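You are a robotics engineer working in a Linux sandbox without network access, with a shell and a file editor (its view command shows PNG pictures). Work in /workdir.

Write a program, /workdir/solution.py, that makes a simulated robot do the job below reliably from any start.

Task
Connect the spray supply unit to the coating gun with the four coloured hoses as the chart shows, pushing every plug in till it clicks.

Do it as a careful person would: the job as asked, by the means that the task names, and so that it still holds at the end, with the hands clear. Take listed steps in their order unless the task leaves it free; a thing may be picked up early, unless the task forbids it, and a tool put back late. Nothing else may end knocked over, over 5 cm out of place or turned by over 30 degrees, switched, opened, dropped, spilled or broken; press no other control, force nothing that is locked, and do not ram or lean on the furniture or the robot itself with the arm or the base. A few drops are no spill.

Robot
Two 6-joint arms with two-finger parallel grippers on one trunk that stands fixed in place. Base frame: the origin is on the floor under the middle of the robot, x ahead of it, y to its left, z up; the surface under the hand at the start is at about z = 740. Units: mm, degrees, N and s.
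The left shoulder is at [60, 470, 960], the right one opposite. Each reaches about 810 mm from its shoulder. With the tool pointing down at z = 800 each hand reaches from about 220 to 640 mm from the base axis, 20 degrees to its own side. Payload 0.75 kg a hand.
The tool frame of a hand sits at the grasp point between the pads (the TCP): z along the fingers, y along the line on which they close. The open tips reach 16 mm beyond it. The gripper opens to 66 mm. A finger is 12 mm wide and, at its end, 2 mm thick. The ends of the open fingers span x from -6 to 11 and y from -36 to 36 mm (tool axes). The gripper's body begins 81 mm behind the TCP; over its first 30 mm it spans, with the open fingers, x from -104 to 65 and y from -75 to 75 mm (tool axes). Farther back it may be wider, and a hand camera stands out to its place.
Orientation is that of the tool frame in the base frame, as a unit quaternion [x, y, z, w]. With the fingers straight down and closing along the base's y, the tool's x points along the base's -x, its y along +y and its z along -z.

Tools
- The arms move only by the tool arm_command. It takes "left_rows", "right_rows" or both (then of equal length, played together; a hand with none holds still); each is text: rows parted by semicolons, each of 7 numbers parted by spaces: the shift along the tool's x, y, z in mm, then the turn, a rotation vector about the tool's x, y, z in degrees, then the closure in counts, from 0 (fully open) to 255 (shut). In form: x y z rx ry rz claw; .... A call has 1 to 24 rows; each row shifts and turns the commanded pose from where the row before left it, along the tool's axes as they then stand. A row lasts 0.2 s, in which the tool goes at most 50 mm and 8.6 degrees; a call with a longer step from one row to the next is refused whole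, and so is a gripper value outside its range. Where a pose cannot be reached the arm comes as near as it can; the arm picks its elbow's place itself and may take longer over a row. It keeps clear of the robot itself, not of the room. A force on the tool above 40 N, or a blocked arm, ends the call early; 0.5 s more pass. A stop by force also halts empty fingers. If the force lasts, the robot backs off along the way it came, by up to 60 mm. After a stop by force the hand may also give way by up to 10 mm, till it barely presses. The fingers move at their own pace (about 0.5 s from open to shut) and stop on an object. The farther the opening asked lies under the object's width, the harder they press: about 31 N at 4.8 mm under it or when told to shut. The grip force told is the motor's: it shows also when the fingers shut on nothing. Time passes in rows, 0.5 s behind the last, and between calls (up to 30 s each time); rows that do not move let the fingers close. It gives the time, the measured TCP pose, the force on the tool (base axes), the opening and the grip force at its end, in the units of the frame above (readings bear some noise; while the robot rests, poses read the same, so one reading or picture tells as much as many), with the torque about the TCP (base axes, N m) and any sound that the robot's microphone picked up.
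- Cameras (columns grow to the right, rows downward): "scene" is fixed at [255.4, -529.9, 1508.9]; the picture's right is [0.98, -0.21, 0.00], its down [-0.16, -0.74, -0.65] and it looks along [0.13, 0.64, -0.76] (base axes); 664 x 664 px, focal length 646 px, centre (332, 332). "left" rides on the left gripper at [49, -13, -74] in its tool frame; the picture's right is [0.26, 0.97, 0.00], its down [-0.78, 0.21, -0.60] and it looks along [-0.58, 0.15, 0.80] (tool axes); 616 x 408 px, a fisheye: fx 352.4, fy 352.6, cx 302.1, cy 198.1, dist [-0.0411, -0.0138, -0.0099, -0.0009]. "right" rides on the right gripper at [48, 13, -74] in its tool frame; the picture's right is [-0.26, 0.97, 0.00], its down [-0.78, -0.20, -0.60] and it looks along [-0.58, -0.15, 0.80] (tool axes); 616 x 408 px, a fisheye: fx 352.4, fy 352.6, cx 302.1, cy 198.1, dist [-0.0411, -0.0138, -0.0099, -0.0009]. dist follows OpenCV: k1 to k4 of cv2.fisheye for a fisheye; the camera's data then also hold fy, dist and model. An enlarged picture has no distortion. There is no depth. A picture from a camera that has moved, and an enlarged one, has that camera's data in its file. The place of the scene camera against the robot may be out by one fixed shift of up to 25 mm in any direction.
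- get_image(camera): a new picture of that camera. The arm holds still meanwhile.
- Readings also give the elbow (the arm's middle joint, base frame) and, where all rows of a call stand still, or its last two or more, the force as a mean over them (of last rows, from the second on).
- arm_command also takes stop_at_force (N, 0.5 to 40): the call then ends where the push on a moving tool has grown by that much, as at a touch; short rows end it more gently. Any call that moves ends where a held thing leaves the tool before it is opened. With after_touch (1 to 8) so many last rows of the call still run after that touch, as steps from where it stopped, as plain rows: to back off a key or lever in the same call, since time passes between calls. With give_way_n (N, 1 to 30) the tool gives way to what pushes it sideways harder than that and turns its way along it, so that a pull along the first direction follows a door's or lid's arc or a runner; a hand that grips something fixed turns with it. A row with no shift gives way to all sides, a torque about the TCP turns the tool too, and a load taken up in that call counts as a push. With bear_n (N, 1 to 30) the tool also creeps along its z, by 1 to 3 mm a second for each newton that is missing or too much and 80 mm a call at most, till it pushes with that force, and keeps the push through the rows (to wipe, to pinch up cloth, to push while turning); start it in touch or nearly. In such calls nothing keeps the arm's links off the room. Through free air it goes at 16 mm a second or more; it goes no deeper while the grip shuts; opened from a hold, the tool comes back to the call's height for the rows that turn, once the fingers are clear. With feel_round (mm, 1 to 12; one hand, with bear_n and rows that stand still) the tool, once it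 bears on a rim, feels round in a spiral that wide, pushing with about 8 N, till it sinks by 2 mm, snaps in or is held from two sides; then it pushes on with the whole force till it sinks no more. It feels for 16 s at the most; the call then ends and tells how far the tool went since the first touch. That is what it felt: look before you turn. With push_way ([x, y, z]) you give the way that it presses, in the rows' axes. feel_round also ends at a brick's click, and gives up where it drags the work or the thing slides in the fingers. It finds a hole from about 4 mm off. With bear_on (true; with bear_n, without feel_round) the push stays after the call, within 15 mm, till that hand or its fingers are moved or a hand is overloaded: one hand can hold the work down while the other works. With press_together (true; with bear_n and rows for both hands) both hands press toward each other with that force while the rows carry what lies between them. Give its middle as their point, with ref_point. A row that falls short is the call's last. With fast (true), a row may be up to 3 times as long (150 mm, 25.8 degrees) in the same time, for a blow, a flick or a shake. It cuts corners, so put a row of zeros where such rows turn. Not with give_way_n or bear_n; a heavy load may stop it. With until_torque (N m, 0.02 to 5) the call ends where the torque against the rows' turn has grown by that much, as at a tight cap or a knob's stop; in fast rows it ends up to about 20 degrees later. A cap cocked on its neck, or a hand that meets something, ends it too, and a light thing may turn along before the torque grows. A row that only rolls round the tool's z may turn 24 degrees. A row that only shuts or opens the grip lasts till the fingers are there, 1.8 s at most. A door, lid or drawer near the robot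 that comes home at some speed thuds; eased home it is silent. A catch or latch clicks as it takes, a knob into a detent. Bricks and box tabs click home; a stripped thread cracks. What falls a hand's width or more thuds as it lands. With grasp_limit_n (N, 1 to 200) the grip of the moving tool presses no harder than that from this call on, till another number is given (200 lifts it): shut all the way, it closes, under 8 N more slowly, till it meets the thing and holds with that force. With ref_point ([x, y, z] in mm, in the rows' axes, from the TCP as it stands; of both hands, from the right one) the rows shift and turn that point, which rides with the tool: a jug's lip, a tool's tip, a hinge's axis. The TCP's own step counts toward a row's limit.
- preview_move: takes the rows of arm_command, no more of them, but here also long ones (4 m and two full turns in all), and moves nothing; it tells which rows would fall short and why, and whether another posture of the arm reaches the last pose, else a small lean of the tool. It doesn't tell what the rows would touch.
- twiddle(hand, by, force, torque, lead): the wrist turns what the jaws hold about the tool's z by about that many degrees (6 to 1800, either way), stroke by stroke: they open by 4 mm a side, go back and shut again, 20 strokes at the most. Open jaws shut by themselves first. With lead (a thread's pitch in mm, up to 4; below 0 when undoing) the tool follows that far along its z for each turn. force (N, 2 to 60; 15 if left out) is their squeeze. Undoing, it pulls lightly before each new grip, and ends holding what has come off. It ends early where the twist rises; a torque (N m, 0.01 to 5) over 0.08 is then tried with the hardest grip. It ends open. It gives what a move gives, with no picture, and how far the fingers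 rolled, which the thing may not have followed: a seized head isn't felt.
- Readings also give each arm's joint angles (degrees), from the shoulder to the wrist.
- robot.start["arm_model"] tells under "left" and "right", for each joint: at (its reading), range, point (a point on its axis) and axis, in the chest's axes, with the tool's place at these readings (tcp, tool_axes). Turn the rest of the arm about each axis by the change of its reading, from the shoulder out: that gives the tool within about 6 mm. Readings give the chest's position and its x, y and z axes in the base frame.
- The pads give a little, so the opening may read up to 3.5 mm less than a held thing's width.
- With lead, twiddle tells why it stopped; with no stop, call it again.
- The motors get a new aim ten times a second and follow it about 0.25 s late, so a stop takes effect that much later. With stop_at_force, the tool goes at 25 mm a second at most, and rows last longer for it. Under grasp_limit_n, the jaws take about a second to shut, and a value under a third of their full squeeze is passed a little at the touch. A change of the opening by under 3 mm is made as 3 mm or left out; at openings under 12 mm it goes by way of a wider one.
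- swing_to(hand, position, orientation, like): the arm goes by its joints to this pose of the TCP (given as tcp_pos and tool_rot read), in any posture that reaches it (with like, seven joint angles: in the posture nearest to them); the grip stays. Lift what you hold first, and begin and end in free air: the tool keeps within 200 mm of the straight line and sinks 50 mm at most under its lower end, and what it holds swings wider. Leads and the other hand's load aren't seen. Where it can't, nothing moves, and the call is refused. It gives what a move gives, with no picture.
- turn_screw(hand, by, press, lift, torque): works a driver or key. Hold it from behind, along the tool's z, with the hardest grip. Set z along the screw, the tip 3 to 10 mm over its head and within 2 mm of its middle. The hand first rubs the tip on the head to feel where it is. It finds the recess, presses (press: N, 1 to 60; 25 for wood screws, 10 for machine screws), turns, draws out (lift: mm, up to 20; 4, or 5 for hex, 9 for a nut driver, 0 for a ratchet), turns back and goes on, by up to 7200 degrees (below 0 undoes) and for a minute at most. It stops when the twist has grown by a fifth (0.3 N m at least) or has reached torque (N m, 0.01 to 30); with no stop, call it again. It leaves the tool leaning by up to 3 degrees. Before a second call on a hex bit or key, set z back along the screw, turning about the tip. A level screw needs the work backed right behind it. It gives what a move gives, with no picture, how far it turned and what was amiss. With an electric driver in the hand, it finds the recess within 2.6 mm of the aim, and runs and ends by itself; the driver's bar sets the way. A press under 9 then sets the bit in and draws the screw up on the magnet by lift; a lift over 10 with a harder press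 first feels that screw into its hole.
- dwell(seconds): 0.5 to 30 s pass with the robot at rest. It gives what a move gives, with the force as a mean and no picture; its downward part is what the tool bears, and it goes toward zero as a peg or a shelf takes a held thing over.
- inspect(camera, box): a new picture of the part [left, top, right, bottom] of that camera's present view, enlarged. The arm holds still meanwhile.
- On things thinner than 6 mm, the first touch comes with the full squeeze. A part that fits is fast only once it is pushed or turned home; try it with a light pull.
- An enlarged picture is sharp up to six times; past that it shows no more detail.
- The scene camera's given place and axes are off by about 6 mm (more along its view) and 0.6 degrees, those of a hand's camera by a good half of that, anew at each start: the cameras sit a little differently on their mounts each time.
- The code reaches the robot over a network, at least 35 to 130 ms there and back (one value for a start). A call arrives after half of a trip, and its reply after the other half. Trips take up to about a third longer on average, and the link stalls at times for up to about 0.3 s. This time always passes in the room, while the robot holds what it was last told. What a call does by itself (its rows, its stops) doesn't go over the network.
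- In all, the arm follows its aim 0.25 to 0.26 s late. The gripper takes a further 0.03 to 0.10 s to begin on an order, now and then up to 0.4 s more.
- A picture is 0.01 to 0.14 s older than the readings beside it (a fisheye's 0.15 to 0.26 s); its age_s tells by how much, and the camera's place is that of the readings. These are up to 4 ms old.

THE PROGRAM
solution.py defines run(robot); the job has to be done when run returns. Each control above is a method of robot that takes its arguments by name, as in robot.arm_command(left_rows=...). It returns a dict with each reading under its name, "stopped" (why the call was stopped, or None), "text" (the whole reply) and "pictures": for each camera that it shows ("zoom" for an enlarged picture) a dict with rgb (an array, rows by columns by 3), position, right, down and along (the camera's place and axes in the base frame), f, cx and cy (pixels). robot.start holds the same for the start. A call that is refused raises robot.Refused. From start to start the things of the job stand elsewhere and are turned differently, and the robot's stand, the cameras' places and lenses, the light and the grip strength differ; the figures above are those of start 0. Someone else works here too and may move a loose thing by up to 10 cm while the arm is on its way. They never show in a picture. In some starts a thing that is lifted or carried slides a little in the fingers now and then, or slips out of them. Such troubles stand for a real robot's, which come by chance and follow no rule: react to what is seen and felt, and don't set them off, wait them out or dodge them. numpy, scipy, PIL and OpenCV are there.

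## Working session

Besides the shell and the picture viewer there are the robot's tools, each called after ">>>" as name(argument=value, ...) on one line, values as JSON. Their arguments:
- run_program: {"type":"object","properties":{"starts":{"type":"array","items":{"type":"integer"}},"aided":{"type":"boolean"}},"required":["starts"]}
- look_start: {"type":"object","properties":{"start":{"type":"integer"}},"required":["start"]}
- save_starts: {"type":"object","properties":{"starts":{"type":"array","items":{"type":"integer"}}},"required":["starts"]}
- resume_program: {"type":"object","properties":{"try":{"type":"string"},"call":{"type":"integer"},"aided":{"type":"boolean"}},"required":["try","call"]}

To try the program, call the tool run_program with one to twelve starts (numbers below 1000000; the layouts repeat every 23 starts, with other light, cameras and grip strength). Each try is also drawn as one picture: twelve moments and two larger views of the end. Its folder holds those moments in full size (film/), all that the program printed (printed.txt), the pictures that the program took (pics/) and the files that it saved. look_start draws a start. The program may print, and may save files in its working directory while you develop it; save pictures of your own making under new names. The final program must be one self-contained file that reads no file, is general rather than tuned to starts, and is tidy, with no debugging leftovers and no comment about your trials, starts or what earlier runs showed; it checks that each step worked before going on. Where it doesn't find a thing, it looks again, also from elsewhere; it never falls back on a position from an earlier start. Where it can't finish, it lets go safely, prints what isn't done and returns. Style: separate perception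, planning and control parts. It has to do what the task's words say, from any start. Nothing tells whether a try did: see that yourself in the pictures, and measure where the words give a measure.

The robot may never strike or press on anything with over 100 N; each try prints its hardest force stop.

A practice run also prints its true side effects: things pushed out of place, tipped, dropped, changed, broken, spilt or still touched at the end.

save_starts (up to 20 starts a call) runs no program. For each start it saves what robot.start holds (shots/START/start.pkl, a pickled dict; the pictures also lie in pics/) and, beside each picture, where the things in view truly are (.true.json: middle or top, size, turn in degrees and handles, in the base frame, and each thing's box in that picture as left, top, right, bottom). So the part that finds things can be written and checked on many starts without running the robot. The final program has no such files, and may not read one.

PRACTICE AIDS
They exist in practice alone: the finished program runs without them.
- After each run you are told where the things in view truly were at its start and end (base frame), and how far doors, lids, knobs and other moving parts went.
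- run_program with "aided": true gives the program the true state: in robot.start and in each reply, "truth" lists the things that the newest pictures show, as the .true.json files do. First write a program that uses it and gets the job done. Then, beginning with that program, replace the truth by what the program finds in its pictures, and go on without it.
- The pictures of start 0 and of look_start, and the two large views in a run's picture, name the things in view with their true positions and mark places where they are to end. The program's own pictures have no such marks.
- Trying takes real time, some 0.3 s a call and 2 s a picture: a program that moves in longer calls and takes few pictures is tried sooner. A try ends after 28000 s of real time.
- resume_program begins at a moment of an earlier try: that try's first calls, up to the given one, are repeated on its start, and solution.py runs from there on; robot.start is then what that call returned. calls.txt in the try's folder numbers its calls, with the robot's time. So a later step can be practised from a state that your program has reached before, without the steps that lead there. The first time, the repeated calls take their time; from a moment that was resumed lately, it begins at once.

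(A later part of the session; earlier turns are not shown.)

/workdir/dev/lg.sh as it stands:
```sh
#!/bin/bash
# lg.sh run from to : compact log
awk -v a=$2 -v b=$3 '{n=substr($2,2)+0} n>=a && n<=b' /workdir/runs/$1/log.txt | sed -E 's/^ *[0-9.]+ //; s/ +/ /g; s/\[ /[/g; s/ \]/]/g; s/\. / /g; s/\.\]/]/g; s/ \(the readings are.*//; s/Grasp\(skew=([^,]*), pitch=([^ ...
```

```bash
cd /workdir; W=230 dev/lg.sh 040_start1031 338 412
```

```text
#338 found v338 blue [392.3 330 748.5] head 111 match 0.91 
#338 CONNECT blue hose to socket 1 of the supply unit 1 
#339 plan left G(10,15,-10,-7,28) cost 7.7 True 0
#340 l move [379.6 277.6 849.9] [60 -10 0] err [2.1 3.8 -0.1] [0.1 -0.5 0.6] F [-11.6 7.1 3.1] open 66.0
#341 found v341 blue [389.6 335.9 748.4] head 103 match 0.72 
#342 fit_plug v342 blue [389.3 336.7 748.1] head 101.0 tilt -2.9 moved [-0.4 0.7 -0.3] inhand [-67.9 21.7 91.8] pitch -4.5 sup 0.22 match 0.73 
#343 plan left G(-20,22,-10,-3,28) cost 4.9 True 0
#343 spot (array([344.6, 335.9, 748.5]), np.float64(89.99999999999999))
#344 l move [380.9 320.4 792] [82.8 22 -10] err [-0.7 -0.3 -0.8] [0.2 -0.2 0.3] F [1.5 -3.3 5.9] open 27.9
#345 fit_plug v345 blue [387.7 334.3 752] head 106.0 tilt -3.5 moved [-2 -1.6 3.6] inhand [1 1.6 42.2] pitch 20.0 sup 0.29 match 0.56 
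#346 l move [384.7 326.7 775.5] [82.8 22 -10] err [-0.3 -0.1 0.1] [0.3 -0 0.2] F [0.8 -2.2 5.3] open 27.9
#347 l move [388.2 332.7 759.9] [82.8 22 -10] err [0.1 0.1 0.3] [0.3 -0 0.1] F [1.2 -4.2 7.9] open 27.9
#348 l grip 19.0 18.7
#349 l move [388.4 333 759.1] [82.8 22 -10] err [-0.1 0.2 0.1] [0.1 0 -0.4] F [0.3 2.1 9] open 18.9
#350 l grip 0 13.9
#351 l move [376.4 314 809.1] [82.4 22 -9.7] err [0.1 -1.6 -3] [-0.5 0.1 -0.2] F [1.7 1.5 -9.3] open 13.9
#353 fit_plug v353 blue [379.9 313.1 799.7] head 75.7 tilt -27.7 moved [0 -1 0.9] inhand [1.6 -0.3 8.4] pitch 50.1 sup 0.30 match 0.48 
#353 fit_plug v353 blue [378.3 307.9 803.3] head 78.8 tilt -31.3 moved [-1.6 -6.2 4.5] inhand [5.3 -0 2.9] pitch 53.1 sup 0.79 match 0.22 
#355 l move [404.5 260.2 775.6] [-1.6 54.6 15.1] err [1.6 0.3 2.3] [0.1 0 0.4] F [-5.6 7.5 8.9] open 13.9
#356 fit_plug v356 blue [405.5 262.3 771.7] head 0.1 tilt 1.8 moved [-0.4 -0 0] inhand [5.4 -0.1 2.6] pitch 53.3 sup 0.83 match 0.32 
#356 fit_ring v356 [456.1 269.4 790] guess [459.6 269.3 791.5] sup 0.81
#357 l move [418.2 267.9 795.3] [-1.4 54.9 14.8] err [-1.1 0.2 -2.1] [0.5 0.3 -0.5] F [5 -9.9 -11.5] open 13.9
#358 fit_plug v358 blue [416.7 270 786.8] head -0.6 tilt 1.6 moved [0.2 -0 -0] inhand [5.4 -0.1 2.7] pitch 53.2 sup 0.79 match 0.25 
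#358 PUSH socket [456.4 270.6 790.4] sup 0.81 vs bench [-3.2 0.2 -0.1] roll 12 grip [1 -0.2 5.9] [-1.7 53.1 2.3]
#359 l move [431.4 269.1 796.6] [-1.3 54.8 14.7] err [0.5 -0.4 -1.7] [0.2 -0.2 -0.6] F [-7.4 6.9 7] open 13.9
#360 l move [439.9 269.1 796.6] [-1.3 54.8 14.7] err [-1.1 -0.2 -0.7] [0.1 0.2 -0.1] F [-10.6 7.3 8.5] open 13.9
#361 [] stopped in row 3 (left hand): force at 40 N
#361 l push 17 off [-1.3 -0.3 0] [-0.7 0.3 0.7] dq [-1 1 -4 8 -4 1] F [-1.2 -3.8 1.1] [] stopped in row 3 (left hand): force at 40 N
#362 [] stopped in row 3 (left hand): force at 40 N
#362 l push 20 off [-1.1 -0.4 0] [-1 0.4 1.2] dq [-0 1 -6 13 -5 2] F [-4.9 -2.4 5] [] stopped in row 3 (left hand): force at 40 N
#363 [] stopped in row 4 (left hand): force at 40 N
#363 l push 20 off [-1.4 -0.6 -0.4] [-1.4 -1 1.9] dq [-1 -2 -9 26 -12 -5] F [-2.7 -3.3 1.7] [] stopped in row 4 (left hand): force at 40 N
#364 [] stopped in row 3 (left hand): force at 45 N
#364 l push 20 off [-1.3 -0.7 0.3] [-0.1 -0.1 2.3] dq [1 2 -3 4 1 -1] F [-1.9 -3.1 2.3] [] stopped in row 3 (left hand): force at 45 N
#365 [] stopped in row 3 (left hand): force at 64 N
#365 l push 20 off [-1.5 -0.3 0.2] [-1.3 -0.4 1.2] dq [8 7 -14 38 10 2] F [-8.1 3 4.6] [] stopped in row 3 (left hand): force at 64 N
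#366 [] stopped in row 3 (left hand): force at 44 N
#366 l push 20 off [-1.2 -0.4 0.6] [-0.9 1.4 2.1] dq [5 6 -8 18 11 9] F [-4.4 -1.2 5.5] [] stopped in row 3 (left hand): force at 44 N
#367 [] stopped in row 3 (left hand): force at 49 N
#367 l push 24 off [-1 -0.4 0.4] [-1.6 0.8 2.3] dq [-0 -1 -10 30 -9 -4] F [-6 -1.6 4.4] [] stopped in row 3 (left hand): force at 49 N
#368 l push -2 off [-18.2 -1.8 4.5] [-2.1 0.2 2.1] dq [-2 -4 -2 -5 1 1] F [-1.7 1.8 -4.1] [] 
#369 l move [401.4 269.1 795.8] [-1.3 54.8 14.7] err [4.6 -1.6 5.4] [-0.8 -1.1 0.1] F [8 -7.8 -10.4] open 13.9
#370 anchor moved [-2.4 -0.7 -0.8]
#371 l move [418.4 269.1 795.8] [-1.3 54.8 14.7] err [0.5 -0.1 -0.3] [0.1 0.3 -0.1] F [-8.5 7 7.7] open 13.9
#372 fit_plug v372 blue [417.6 270.7 790] head -0.4 tilt -2.8 moved [-0.7 -0.1 0.6] inhand [5.2 0 1.8] pitch 57.4 sup 0.73 match -0.08 
#373 l move [409.6 269 795.5] [-1.4 54.5 14.7] err [-1.6 -1.1 -2.1] [0.1 0.1 0.1] F [8.4 -7.6 -10.4] open 13.9
#375 l move [344.6 320 790.9] [90 22 0] err [-1 1.5 -0.4] [0.1 0.3 0.3] F [3.8 -3.8 5.3] open 13.9
#376 l move [344.6 331.2 763] [90 22 0] err [-1.6 -0.6 -0.2] [-0.3 -0 -0.2] F [3.2 -5.4 4.7] open 13.9
#377 l grip 28 27.9
#378 l move [343.3 305.8 827] [89.8 22 -0.1] err [0.2 -2.3 -0.2] [0.2 0.1 -0.4] F [-1.4 2.4 -9.9] open 27.7
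#379 PRINT blue hose to socket 1 of the supply unit: the plug lies badly in the fingers
#379 CONNECT blue hose to socket 1 of the supply unit 2 
#380 l move [272.2 336.6 974.9] [0 -18 0] err [-0.8 1.4 -0.8] [0.2 -0.1 -0.2] F [-10.9 5.6 -4.3] open 65.8
#382 l move [272.2 221.6 974.9] [0 -18 0] err [-1.4 -1.9 -1.2] [0.3 -0.3 0.1] F [-10 10.5 -5.1] open 65.8
#384 l move [272.2 106.6 974.9] [0 -18 0] err [3.4 -0.5 -3.1] [0 0.1 -0.1] F [-12.5 16.1 -6] open 65.8
#386 l move [225.1 -8.4 953.7] [0 -6 0] err [2.2 2.7 -1.3] [0 0.1 -0] F [-7.8 24 -6.2] open 65.8
#388 l move [270 500 990] [0 -0 0] err [-1.5 0.8 3.1] [0.4 -0.4 0.3] F [-9.4 -2.5 -6.4] open 65.8
#389 r move [273.6 -51.4 962.9] [0 -18 0] err [0.7 -0.9 -5.7] [-0.8 0.4 0.2] F [-12 -17.9 -3.7] open 65.8
#391 r move [273.6 -166.4 962.9] [0 -18 0] err [0.8 -1 -7.1] [-1 0.6 -0.3] F [10.9 13.6 0.9] open 65.8
#393 r move [273.6 -281.4 962.9] [0 -18 0] err [-0.7 -0.6 -1.3] [0.1 -0 0.2] F [12.5 8 -0.6] open 65.8
#395 r move [270 -500 990] [0 -0 0] err [0.2 -0.9 1.3] [-0.3 -0.6 -0.1] F [10.2 0.3 4.3] open 65.8
#396 l move [203.4 276.6 939.5] [0 -0 0] err [-0.7 -0.4 1.3] [0.3 0.4 0.1] F [-5.9 9.7 -2.2] open 65.8
#398 l move [203.4 391.6 939.5] [0 -0 0] err [0.8 -1.1 2.2] [-0.3 -0.8 0.1] F [9.5 -7.6 1.6] open 65.8
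#400 l move [203.4 161.6 939.5] [0 -0 0] err [-1 1 -4] [0.3 0.5 0.1] F [-4.8 13.1 -4] open 65.8
#402 l move [203.4 46.6 939.5] [0 -0 0] err [-1.6 0.5 -2.2] [0.2 0.4 -0.1] F [-5.5 18.1 -4.3] open 65.8
#404 l move [165.1 -68.4 904.7] [0 12 0] err [-0.3 0.7 -1.8] [0.2 0.4 0.1] F [-2.5 27.2 -3.4] open 65.8
#406 l move [270 500 990] [0 -0 0] err [-0.3 1 5.7] [0.1 -0.4 -0.1] F [-8 -2 -6.9] open 65.8
#407 r move [208.4 -111.4 928.5] [0 -0 0] err [0.8 1.2 0.8] [0.4 0.2 -0.2] F [-4.5 -11 -1.4] open 65.8
#409 r move [208.4 -226.4 928.5] [0 -0 0] err [-0.9 -1.5 -0.2] [0.4 -0.1 -0.1] F [6.3 12.3 0.1] open 65.8
#411 r move [208.4 -341.4 928.5] [0 -0 0] err [2.3 1.4 2] [0.2 -0.3 0] F [8.4 9.7 -0.8] open 65.8
#412 PRINT blue hose to socket 1 of the supply unit: the plug was not found
#412 CONNECT blue hose to socket 1 of the supply unit 3 
```

```bash
cd /workdir; cat dev/mont.py; R=runs/040_start1031; python dev/mont.py tmp/m.jpg 4 440 0 $R/v251.jpg $R/v252.jpg $R/v255.jpg $R/v261.jpg $R/v263.jpg $R/v265.jpg $R/v279.jpg $R/v293.jpg $R/v313.jpg $R/v317.jpg $R/v328.jpg $R/v330.jpg;  python dev/mont.py tmp/m2.jpg 4 440 0 $R/v338.jpg $R/v341.jpg $R/v342.jpg $R/v345.jpg $R/v353.jpg $R/v356.jpg $R/v358.jpg $R/v372.jpg $R/v381.jpg $R/v383.jpg $R/v397.jpg $R/v399.jpg
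```

```text
import sys,cv2,numpy as np
def mont(fs,out,cols=2,w=None,flip=False):
    ims=[]
    for f in fs:
        im=cv2.imread(f) if isinstance(f,str) else f
        if flip: im=np.ascontiguousarray(im[::-1,::-1])
        if w: im=cv2.resize(im,(w,int(im.shape[0]*w/im.shape[1])),interpolation=cv2.INTER_AREA if w<im.shape[1] else cv2.INTER_CUBIC)
        if isinstance(f,str): cv2.putText(im,f.split('/')[-1][:-4],(5,15),0,.5,(0,255,255),1)
        ims.append(im)
    W=max(i.shape[1] for i in ims); rows=[]
    for k in range(0,len(ims),cols):
        g=ims[k:k+cols]; H=max(i.shape[0] for i in g); r=np.zeros((H,W*cols,3),np.uint8)
        for j,i in enumerate(g): r[:i.shape[0],j*W:j*W+i.shape[1]]=i
        rows.append(r)
    cv2.imwrite(out,np.vstack(rows))
if __name__=='__main__':
    a=sys.argv[1:]
    mont(a[4:],a[0],int(a[1]),int(a[2]) or None,a[3]=='1')
```

View /workdir/tmp/m.jpg

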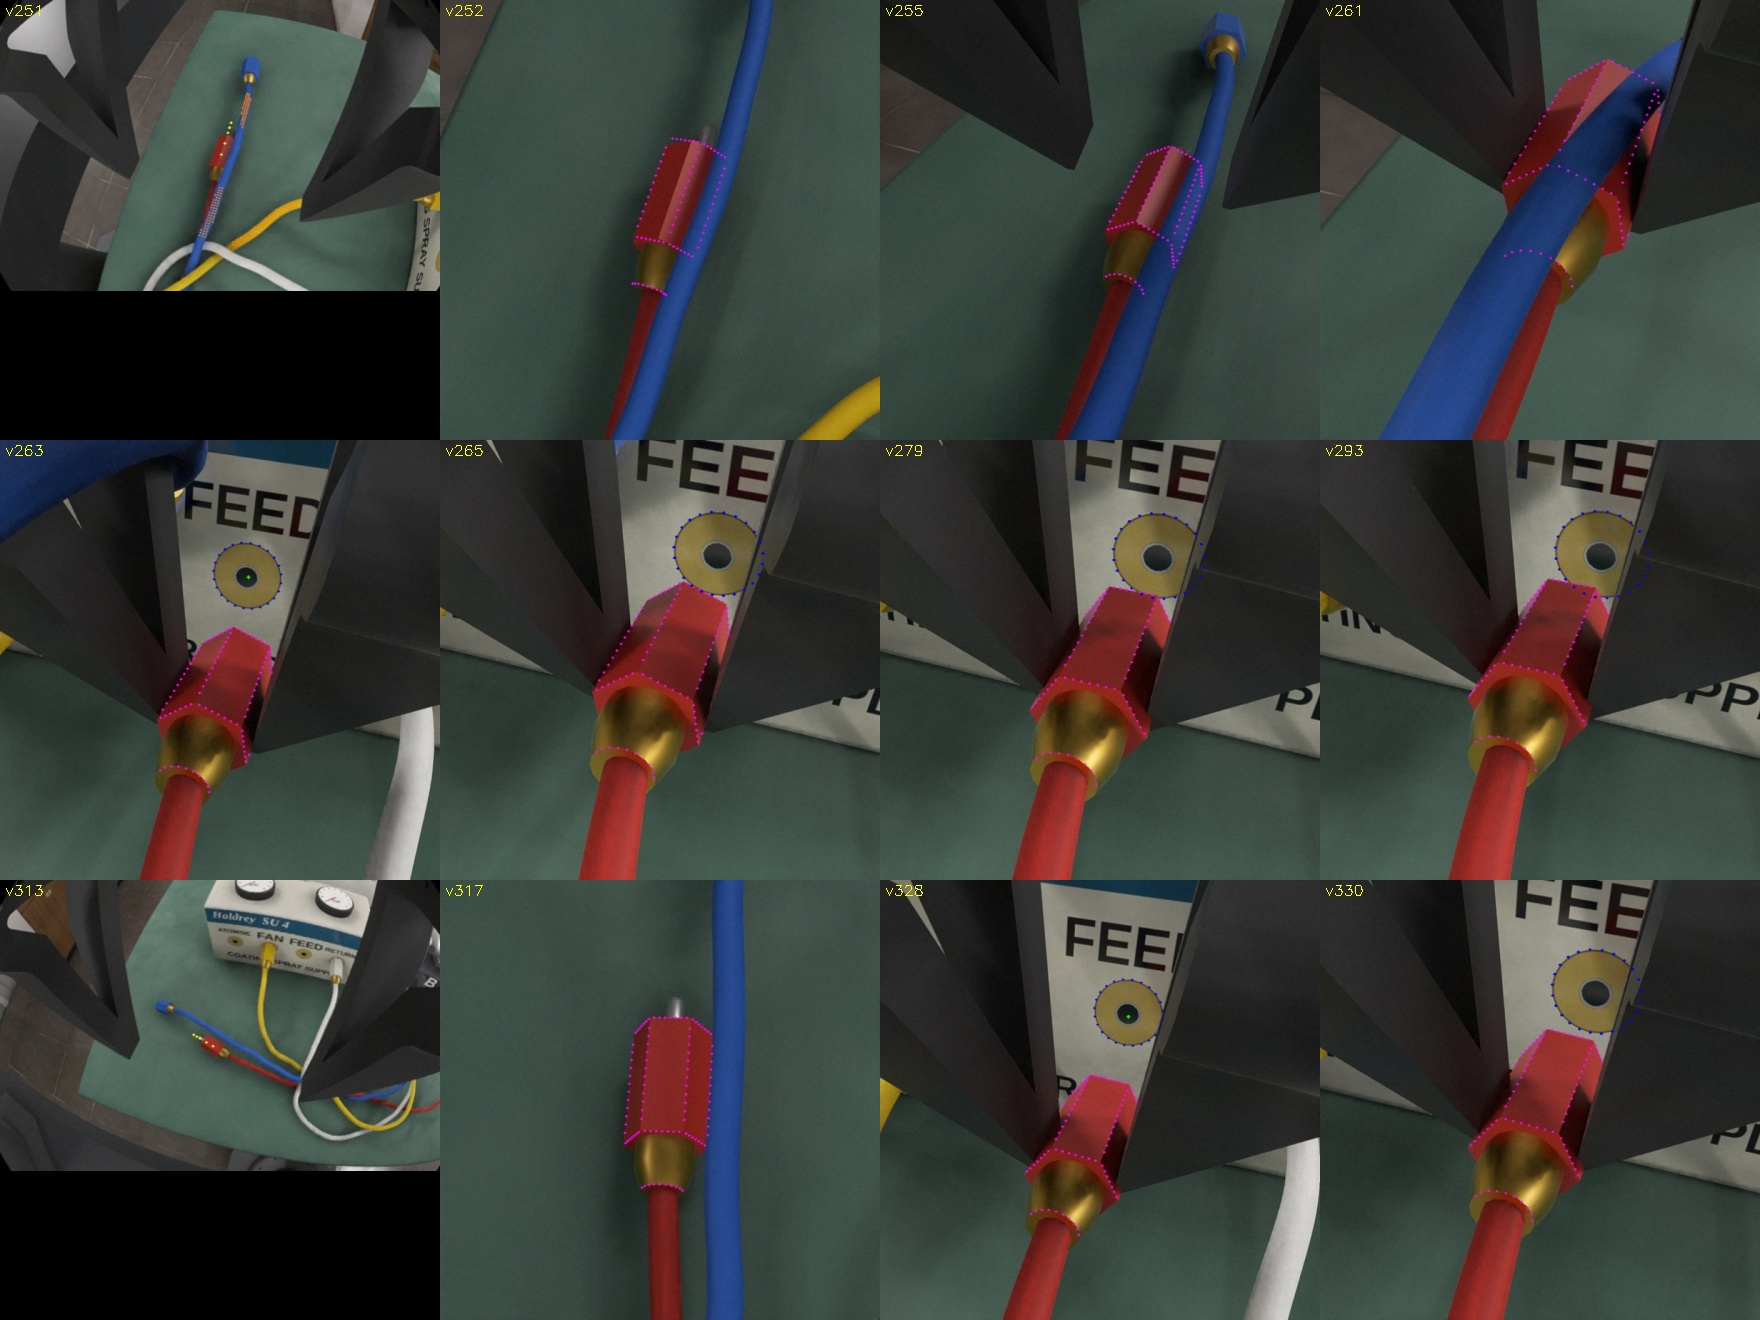

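View /workdir/tmp/m2.jpg

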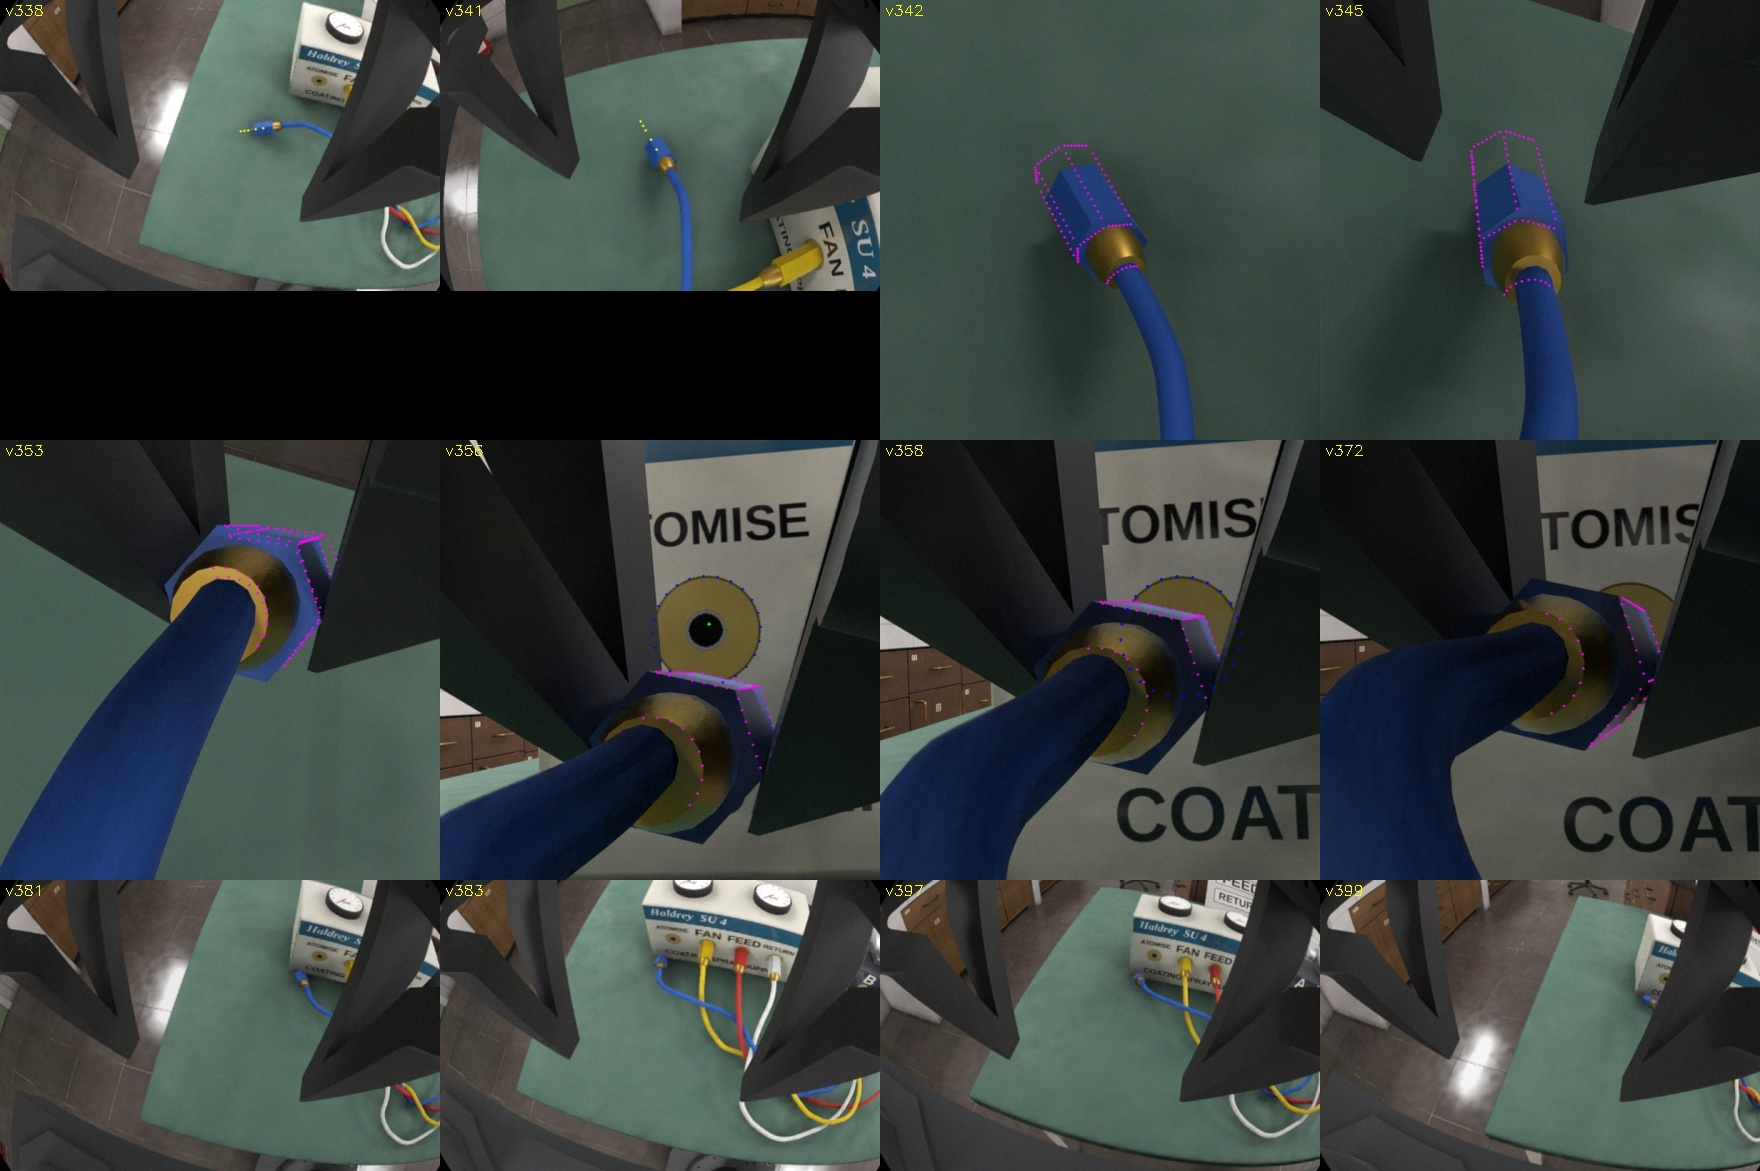

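```bash
cd /workdir; cat parts/20_plan.py
```

```text
# ======================================================================================================
# Planning
# ======================================================================================================

def tool_axes(yaw, pitch, roll=0.0):
    """The tool's orientation. At yaw 0 a held plug points ahead; pitch leans the fingertips that way."""
    angles = np.stack(np.broadcast_arrays(yaw, roll, np.negative(pitch)), -1)
    return Rotation.from_euler('ZXY', angles, degrees=True).as_matrix() * [-1, 1, -1]


def body_room(hands):
    """How far the hand stays from where the robot would stop it to spare its own stand."""
    stand = Box(np.array([-400, -700, 0.0]), np.array([125, 700, 810.0]))
    return (stand.distance(hands.place(np.array([[-16, 0, -117.0], [-12, 0, -39]]))) - [128, 95]).min(-1)


class Chain:
    """The joints of one arm."""
    MOVING = [0, 1, 3, 4, 5, 6]
    MARGIN = np.array([8, 5, 8, 8, 8, 4])
    LONGEST_REACH = 580.0  # from the shoulder to the wrist; farther out, friction swamps the force reading
    SHORTEST_REACH = 205.0
    HAND_LENGTH = 200.0

    def __init__(self, start, side):
        model = start['arm_model'][side]
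        chest = Pose(np.array(start['chest position'], float), np.array(start['chest axes'], float).T)
        self.side = side
        self.outward = 1 if side == 'left' else -1
        self.rest = np.array(model['at'], float)[self.MOVING]
        self.limits = np.array(model['range'], float)[self.MOVING]
        self.points = chest.place(np.array(model['point'], float)[self.MOVING])
        self.axes = unit_vector(np.array(model['axis'], float)[self.MOVING] @ chest.R.T)
        self.tool = chest @ Pose(np.array(model['tcp'], float),
                                 Rotation.from_matrix(np.transpose(model['tool_axes'])).as_matrix())
        self.shoulder = np.array([60, self.outward * 470, 960.0])
        self.limits[3], self.limits[4, 0] = (-133, 133), 7  # the wrist neither straightens nor flips over
        self.given = self

    def corrected(self, errors):
        """The chain as it truly is: errors holds those of the six joints' zeros, and the tool's shift and turn."""
        true = copy.copy(self.given)
        true.rest = self.given.rest - errors[:6]
        true.tool = self.given.tool @ Pose(errors[6:9], turn(errors[9:]))
        return true

    def forward(self, joints):
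        """The tool's pose, and how it changes with each joint."""
        link, axes, points = Pose(np.zeros(3)), [], []
        for axis, point, angle in zip(self.axes, self.points, np.radians(joints - self.rest)):
            axes.append(link.R @ axis)
            points.append(link.place(point))
            swing = cv2.Rodrigues(axis * angle)[0]
            link = link @ Pose(point - swing @ point, swing)
        tool = link @ self.tool
        return tool, np.hstack([np.cross(axes, tool.p - np.array(points)), self.HAND_LENGTH * np.array(axes)]).T

    def solve(self, pose, joints):
        """The joint angles for a pose, nearest to the given ones, and by how much they miss it."""
        for _ in range(25):
            tool, slopes = self.forward(joints)
            error = np.r_[pose.p - tool.p, self.HAND_LENGTH * cv2.Rodrigues(pose.R @ tool.R.T)[0].ravel()]
            miss = np.linalg.norm(error)
            if miss < 0.01:
                break
            step = slopes.T @ np.linalg.solve(slopes @ slopes.T + min(4 * miss, 400) * np.eye(6), error)
            joints = joints + np.degrees(step) * min(1, 0.3 / np.abs(step).max())
        return joints, miss

    def angles(self, pose):
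        """Yaw, pitch and roll of the tool, with the yaw in the range that this wrist can turn through."""
        yaw, roll, pitch = Rotation.from_matrix(pose.R * [-1, 1, -1]).as_euler('ZXY', degrees=True)
        lowest = -180 - 40 * self.outward
        return np.array([(yaw - lowest) % 360 + lowest, -pitch, roll])

    def between(self, start, end, stride):
        """Poses from start to end, at most a stride and 7 degrees apart."""
        first, last = self.angles(start), self.angles(end)
        count = int(max(np.linalg.norm(end.p - start.p) / stride, np.abs(last - first).sum() / 7)) + 1
        return [Pose(start.p + (end.p - start.p) * part, tool_axes(*(first + (last - first) * part)))
                for part in np.arange(1, count + 1) / count]

    def stretch(self, pose):
        return np.linalg.norm(pose.p - self.HAND_LENGTH * pose.R[..., 2] - self.shoulder, axis=-1)

    def strain(self, hands):
        """A cost for poses near the ends of the arm's range."""
        stretch = self.stretch(hands)
        return (0.04 * np.clip(stretch - 525, 0, None) + 0.1 * np.clip(30 - body_room(hands), 0, None)
                + 100 * ((stretch > self.LONGEST_REACH - 5) | (stretch < self.SHORTEST_REACH) | (body_room(hands) < 3)))

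    def reaches(self, pose):
        if not self.SHORTEST_REACH < self.stretch(pose) < self.LONGEST_REACH:
            return False
        joints = self.rest
        for waypoint in self.between(self.tool, pose, 1e3)[::-6][::-1]:
            joints, miss = self.solve(waypoint, joints)
        return (miss < 1 and body_room(self.given.forward(joints)[0]) > 12
                and np.all((joints > self.limits[:, 0] + self.MARGIN) & (joints < self.limits[:, 1] - self.MARGIN)))


def hand_points(opening):
    """Points on the fingers, the rail, the camera and the motor, in the tool frame."""
    parts = [grid([-26, 0, 26], np.linspace(-76, 76, 17), [-72, -102]),
             grid([-45, -70, -95, -120], [-30, 0, 30], [-90, -140]),
             grid([45, 68], [-28, 0, 28], [-68, -100]),
             grid([-42, 42], [-42, 42], [-130, -165, -200])]
    for height in (0, 4, 9, 16, 24, 34, 44, 54, 64, 74):
        rise = min(height, 64)
        outer = opening / 2 + 2 + min(0.44 * height, 25)
        parts.append(grid(np.linspace(TIP_X[0] - 1 - 0.38 * rise, TIP_X[1] + 1 + 0.34 * rise, 3),
                          [-outer, -opening / 2, opening / 2, outer], [TIP_Z - height]))
    return np.vstack(parts)


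def clearance(hands, opening, boxes):
    """How far the hand stays from the boxes, in each of a stack of poses. Errors grow from the tips up."""
    points = hand_points(opening)
    doubt = 0.03 * (TIP_Z - points[:, 2])
    placed = hands.place(points)
    return np.min([np.full(len(placed), 100.0)] + [(box.distance(placed) - doubt).min(-1) for box in boxes], axis=0)


def stacked(poses):
    return Pose(np.array([pose.p for pose in poses]), np.array([pose.R for pose in poses]))


def backed(hand, by):
    return hand.shifted(-by * hand.R[:, 2])


def viewpoint(chain, mount, target, distance, ways, boxes):
    """The first pose of these (yaw, pitch) that the arm reaches, with the target between the fingers; or None."""
    for yaw, pitch in ways:
        axes = tool_axes(yaw, pitch)
        hand = Pose(target - axes @ mount.place(distance * Z_AXIS), axes)
        if hand.p[2] > TABLE + 70 and clearance(stacked([hand]), FULL_OPENING, boxes) > 20 and chain.reaches(hand):
            return hand
    return None


def inward(chain, pitch, yaws=(0, 15, 30, 45, 60)):
    """Ways to look at something from the front, turning ever more to the other arm's side."""
    return [(-yaw * chain.outward, pitch + lean) for yaw in yaws for lean in (0, 12, -12, 24)]


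def downward(heading):
    """Ways to look down at something, the steepest first, turned as near as may be to the heading."""
    return sorted(itertools.product(range(-120, 121, 30), (-10, 2, 14, 26)),
                  key=lambda way: way[1] + 0.1 * abs(way[0] - heading))


def route(chain, start, goal, opening, boxes):
    """Waypoints from start to goal: straight if they are close, otherwise up, over and down."""
    wanted = min(12, clearance(stacked([start, goal]), opening, boxes).min() - 1)
    near = np.linalg.norm(goal.p - start.p) < 60 and np.abs(chain.angles(goal) - chain.angles(start)).max() < 30
    for height in [0] * int(near) + [TABLE + 100, TABLE + 130, TABLE + 160]:
        ends = [end.shifted(-unit_vector(end.R[:, 2] - Z_AXIS) * 1.03 * max(height - end.p[2], 0))
                for end in (start, goal)]
        stops = [start, *ends, goal]
        path = [pose for a, b in zip(stops, stops[1:]) for pose in chain.between(a, b, 12)]
        if clearance(stacked(path), opening, boxes).min() >= wanted:
            break
    return [stop for stop, last in zip(stops[1:], stops) if stop is goal or np.linalg.norm(stop.p - last.p) > 1]


def plug_box(socket):
    return Box(socket - [SEAT + PLUG_HALF, HEX_RADIUS, HEX_RADIUS], socket + [0, HEX_RADIUS, HEX_RADIUS])


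@dataclass(frozen=True)
class Grasp:
    """A way to take a lying plug: by its hexagon, or by its hose right behind the ferrule."""
    skew: float
    pitch: float
    roll: float
    along: float
    opening: float

    @property
    def on_hose(self):
        return self.along < -PLUG_HALF

    @property
    def width(self):
        return 8.0 if self.on_hose else 18.0

    @cached_property
    def hand(self):
        """The hand's pose in the plug's frame as the fingers meet it, with their tips down at the table."""
        axes = tool_axes(self.skew, self.pitch, self.roll)
        pad = np.array([np.mean(TIP_X), 0, TIP_Z])
        corners = grid(TIP_X, [-self.width / 2 - 1, self.width / 2 + 1], [TIP_Z]) - pad
        depth = ((corners @ axes.T)[:, 2].min() + 9.0) / -axes[2, 2]
        return Pose(self.along * X_AXIS - axes @ (pad - depth * Z_AXIS), axes)

    @cached_property
    def depth(self):
        return TIP_Z - self.hand.local(self.along * X_AXIS)[2]

    @cached_property
    def upright(self):
        """The hand's pose in the plug's frame once the plug lies square in the fingers, and they stand level."""
        hand = replace(self, skew=180 * (self.skew == 180)).hand
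        return Pose(np.zeros(3), turn([-np.degrees(np.arctan(hand.R[2, 1] / hand.R[1, 1])), 0, 0])) @ hand

    @property
    def rise(self):
        """How much farther back a rolled hand has to stay while its fingers are open."""
        return (self.opening - self.width) / 2 * np.tan(np.radians(abs(self.roll)))

    @property
    def risk(self):
        """A cost for grasps that are askew, narrow or shallow, and so may miss or hold badly."""
        narrow, shallow = self.opening < 25, max((4.3 if self.on_hose else 6.8) - self.depth, 0)
        return (abs(self.skew) % 180 * (0.3 if narrow else 0.12) + 0.08 * abs(self.roll) + 2.0 * shallow ** 2 + narrow
                + 2 * (self.skew == 180) + 3 * self.on_hose)


def either_way(*values):
    return sorted({sign * value for value in values for sign in (1, -1)})


USUAL_GRASP = Grasp(0, 26, 0, -3, 28)
PLUGGING_GRASPS = [Grasp(*values) for values in itertools.product(
    either_way(0, 10, 20), (22, 15, 30, 38), either_way(0, 10, 18), (-3, -7, 2), (28, 22))]
SHIFTING_GRASPS = [Grasp(*values) for values in itertools.chain(
    itertools.product((0, 15, -15, 180), either_way(0, 15), either_way(0, 15, 25), either_way(0, 7), (26, 22)),
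    itertools.product((0, 15, -15, 180), either_way(0, 15), either_way(0, 20, 30, 38), (-31,), (15,)))]


def grasp_costs(grasps, plug, obstacles, boxes):
    """The hand's pose for each grasp, and a cost that grows with the risk of missing or of touching something."""
    level = lying(plug.p, plug.heading)
    hands = level @ stacked([backed(grasp.hand, grasp.rise) for grasp in grasps])
    costs = np.array([grasp.risk for grasp in grasps])
    openings = np.array([grasp.opening for grasp in grasps])
    for opening in set(openings):
        some = openings == opening
        chosen = Pose(hands.p[some], hands.R[some])
        room = clearance(chosen, opening, boxes)
        costs[some] += 0.25 * np.clip(7 - room, 0, None) ** 2
        local = np.einsum('gpi,gij->gpj', obstacles - chosen.p[:, None], chosen.R)
        local[..., 1] = np.abs(local[..., 1])
        normals, offsets = (np.delete(part, 1, 0) for part in finger_planes(opening, 1, 1.0))
        costs[some] += 0.5 * (offsets - local @ normals.T).min(-1, initial=3).clip(0).sum(1)
    return hands, costs


def slide_free(plug, grasp, obstacles):
    """The shift along its axis that takes a plug from under a hose that lies across it, before it is lifted."""
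    level = lying(plug.p, plug.heading)
    along, across, _ = level.local(obstacles).T
    for slide, low, high in ((-35, grasp.along + 8, 45), (45, grasp.along - 40, grasp.along + 8)):
        sides = np.sign(across[(low < along) & (along < high) & (np.abs(np.abs(across) - 15) < 7)])
        if min((sides > 0).sum(), (sides < 0).sum()) > 5:
            return slide * level.R[:, 0]
    return np.zeros(3)


def plugging_pose(grip, socket, roll, short=0.0, lean=(0, 0)):
    """The hand's pose that holds the plug in the socket, or so much short of it; grip is the hand in the plug's frame.

    A plug jams when it is a few degrees askew. Its tip is raised a little, since the push will lower it;
    lean raises it further and turns it to the left.
    """
    axes = turn([0, -2 - lean[0], lean[1]])
    return Pose(socket - short * X_AXIS, axes) @ Pose(-SEAT * X_AXIS, turn([roll, 0, 0])) @ grip


def best_roll(chain, grip, socket, boxes):
    """The roll about the plug's axis that suits the arm best for plugging, and its cost."""
    upright = -chain.angles(grip)[2]
    leans = np.arange(-40, 41, 5.0)
    hands = stacked([plugging_pose(grip, socket, upright + lean) for lean in leans])
    tight = np.clip(5 - clearance(hands, 24, boxes), 0, None)
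    costs = 0.0015 * leans ** 2 + 1.3 * chain.strain(hands) + 0.25 * tight ** 2
    return upright + leans[costs.argmin()], costs.min()


@dataclass(frozen=True, eq=False)
class Plan:
    side: str
    grasp: Grasp
    hand: Pose
    cost: float
    plugs_in: bool


def cheapest(chain, grasps, hands, costs, plugs_in):
    costs = costs + chain.strain(hands)
    return [Plan(chain.side, grasps[k], Pose(hands.p[k], hands.R[k]), costs[k], plugs_in)
            for k in np.argsort(costs)[:150] if costs[k] < 80]


def plugging_plans(chain, plug, obstacles, socket, boxes):
    """Grasps with which this arm might take the plug and push it into the socket."""
    hands, costs = grasp_costs(PLUGGING_GRASPS, plug, obstacles, boxes)
    plugging = {}
    for k, grasp in enumerate(PLUGGING_GRASPS):
        key = grasp.pitch, grasp.along
        if key not in plugging:
            held = replace(grasp, skew=0, pitch=grasp.pitch - plug.tilt, roll=0)
            plugging[key] = (best_roll(chain, held.hand, socket, boxes)[1] + 0.06 * abs(held.pitch - 22)
                             + 0.15 * abs(held.along + 3))
        costs[k] += plugging[key]
    return cheapest(chain, PLUGGING_GRASPS, hands, costs, True)


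def shifting_plans(chain, plug, obstacles, boxes):
    """Grasps with which this arm might move the plug to a better place."""
    hands, costs = grasp_costs(SHIFTING_GRASPS, plug, obstacles, boxes)
    costs += [0.05 * abs(grasp.pitch) + 0.1 * abs(grasp.along) * (not grasp.on_hose) for grasp in SHIFTING_GRASPS]
    return cheapest(chain, SHIFTING_GRASPS, hands, costs, False)


@dataclass(eq=False)
class Link:
    """One end of a hose, and the socket that it belongs in."""
    colour: str
    unit: str
    index: int
    socket: np.ndarray
    place: np.ndarray  # where its plug was last seen, or is first looked for
    other: 'Link' = None
    under: set = field(default_factory=set)  # the links whose hoses lie across this end's way
    plug: Pose = None
    done: bool = False
    pressed: bool = False  # whether its plug has had a second push
    tries: int = 0
    shifts: int = 0
    handicaps: dict = field(default_factory=lambda: {'left': 0.0, 'right': 0.0})

    def __str__(self):
        return f'{self.colour} hose to socket {self.index + 1} of the {self.unit} unit'

    @property
    def outward(self):
        return OUTWARD[self.unit]

    @property
    def in_socket(self):
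        return self.plug is not None and self.plug.p[2] > SOCKET_Z - 15

    @property
    def exposed(self):
        """Whether the plug lies so far out that it may be pushed off the table, or too close to the robot."""
        return self.place[0] < max(self.socket[0] - 190, 262)

    @property
    def rest(self):
        """Where the plug comes to lie when the other end of its hose is plugged in first."""
        return np.array([self.place[0], self.other.socket[1] + self.outward * HOSE_REACH, TABLE + HEX_RADIUS])

    def beyond(self, places):
        """How far outward of the socket the places lie."""
        return self.outward * (places[..., 1] - self.socket[1])

    def drag_other(self):
        """Notes that this end has been moved, and the other one with it."""
        if not self.other.done:
            y = self.place[1] - self.outward * (HOSE_LENGTH + 2 * PLUG_HALF)
            place = self.other.place * [1, 0, 1] + y * Y_AXIS
            self.other.plug, self.other.place = None, self.other.rest if self.done else place

    def cramped(self, place):
        """Whether a plug at the place lies close against the unit's face."""
        middle = self.socket[1] + (self.index - 1.5) * SOCKET_PITCH
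        return int(place[0] > self.socket[0] - 35 and abs(place[1] - middle) < UNIT_HALF_WIDTH + PLUG_HALF)

    def covers(self, place):
        """Whether the hose, once plugged in, hangs over the place."""
        angles = np.radians(np.arange(0, 91, 10))
        bow = self.socket[:2] - np.c_[36 + 165 * np.sin(angles), self.outward * 130 * (1 - np.cos(angles))]
        return np.linalg.norm(bow - place[:2], axis=1).min() < 45


def urgency(link):
    """Hoses near the table's edge go first, before others can sweep them off it, and are finished at once."""
    return 300 - link.place[0] if link.other.done else -min(link.place[0], link.other.place[0])


def burials(link, plugged):
    """How many plugs have to be taken from under the plugged links' hoses, if a hose goes on with this end."""
    places = [link.place] if link.other.done else [link.place, link.other.rest]
    return sum(any(each.covers(place) for each in plugged if each.colour != link.colour) for place in places)


def trapped(links, plugged):
    """The colours of the hoses that have a buried plug, whichever end they go on with."""
    ends = [link for link in links if link not in plugged]
    return {link.colour for link in ends} - {link.colour for link in ends if not burials(link, plugged)}


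def awkwardness(link, plugged):
    """A cost for beginning a hose with this end. The other end is better pulled than pushed, and left in the open."""
    far = link.other
    pushed = far.beyond(far.rest) - far.beyond(far.place)
    return ((80 if far.exposed else 0.5 * max(pushed, 0)) + 0.15 * max(-pushed, 0) + 0.3 * link.place[0]
            + 120 * burials(link, plugged) + 60 * (link.cramped(link.place) + far.cramped(far.rest)))


def lateness(link, links):
    """The link with the least lateness goes next. An end that is lifted from under a loose hose would drag it."""
    plugged = [each for each in links if each.done]
    cost = -max(urgency(each) for each in links if not each.done and (each is link or link in each.under))
    cost += 1000 * any(not each.done for each in link.under) + 150 * max(link.tries - link.shifts - 1, 0)
    cost += 1500 * len(trapped(links, [*plugged, link]) - trapped(links, plugged) - {link.colour})
    return cost + 0.01 * awkwardness(link, plugged)


def plan_spot(chains, carrier, link, grasp, least, view, boxes):
    """A clear place that the carrier reaches with the link's plug, and from which an arm can plug it in; or None.

    The place lies well away from the table's edge, and if possible at least so far beyond the socket.
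    """
    plug, socket = link.plug, link.socket
    heading = link.outward * np.clip((link.outward * plug.heading + 90) % 360 - 90, 55, 90)
    places = grid(socket[0] - np.arange(70, 170, 15), plug.p[1] + np.arange(-220, 221, 20), [TABLE + HEX_RADIUS])
    points = places[:, None] + grid(np.arange(-30, 31, 4), np.arange(-24, 25, 4), [-3]) @ turn([0, 0, heading]).T
    covered = np.max([sample(image, view.project(points)) for image in view.colours.values()], axis=0)
    beyond = link.beyond(places)
    costs = (60 * np.where(view.shows(points), covered, 0.12).mean(1) + 0.015 * np.linalg.norm(places - plug.p, axis=1)
             + 0.1 * np.clip(beyond - max(link.beyond(plug.p), least + 40), 0, None)
             + 0.05 * np.clip(least - beyond, 0, None) + 0.06 * np.clip(socket[0] - 130 - places[:, 0], 0, None)
             + link.other.done * 0.3 * np.clip(np.linalg.norm(places - link.other.socket, axis=1) - 440, 0, None))
    spots = [lying(place, heading) for place in places]
    hands, next_hands = (stacked([spot @ hand for spot in spots]) for hand in (grasp.upright, USUAL_GRASP.hand))
    costs += carrier.strain(hands) + 100 * (clearance(hands, grasp.opening, boxes) < 10)
    pluggers = [chain for chain in chains if best_roll(chain, USUAL_GRASP.hand, socket, [])[1] < 50]
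    costs += np.min([chain.strain(next_hands) for chain in pluggers or chains], axis=0).clip(0, 20)
    costs += 0.3 * np.clip(15 - clearance(next_hands, USUAL_GRASP.opening, boxes), 0, None)
    for k in np.argsort(costs)[:80]:
        hand = spots[k] @ grasp.upright
        if costs[k] < 100 and carrier.reaches(hand) and carrier.reaches(backed(hand, 70)):
            return spots[k]
    return None
```

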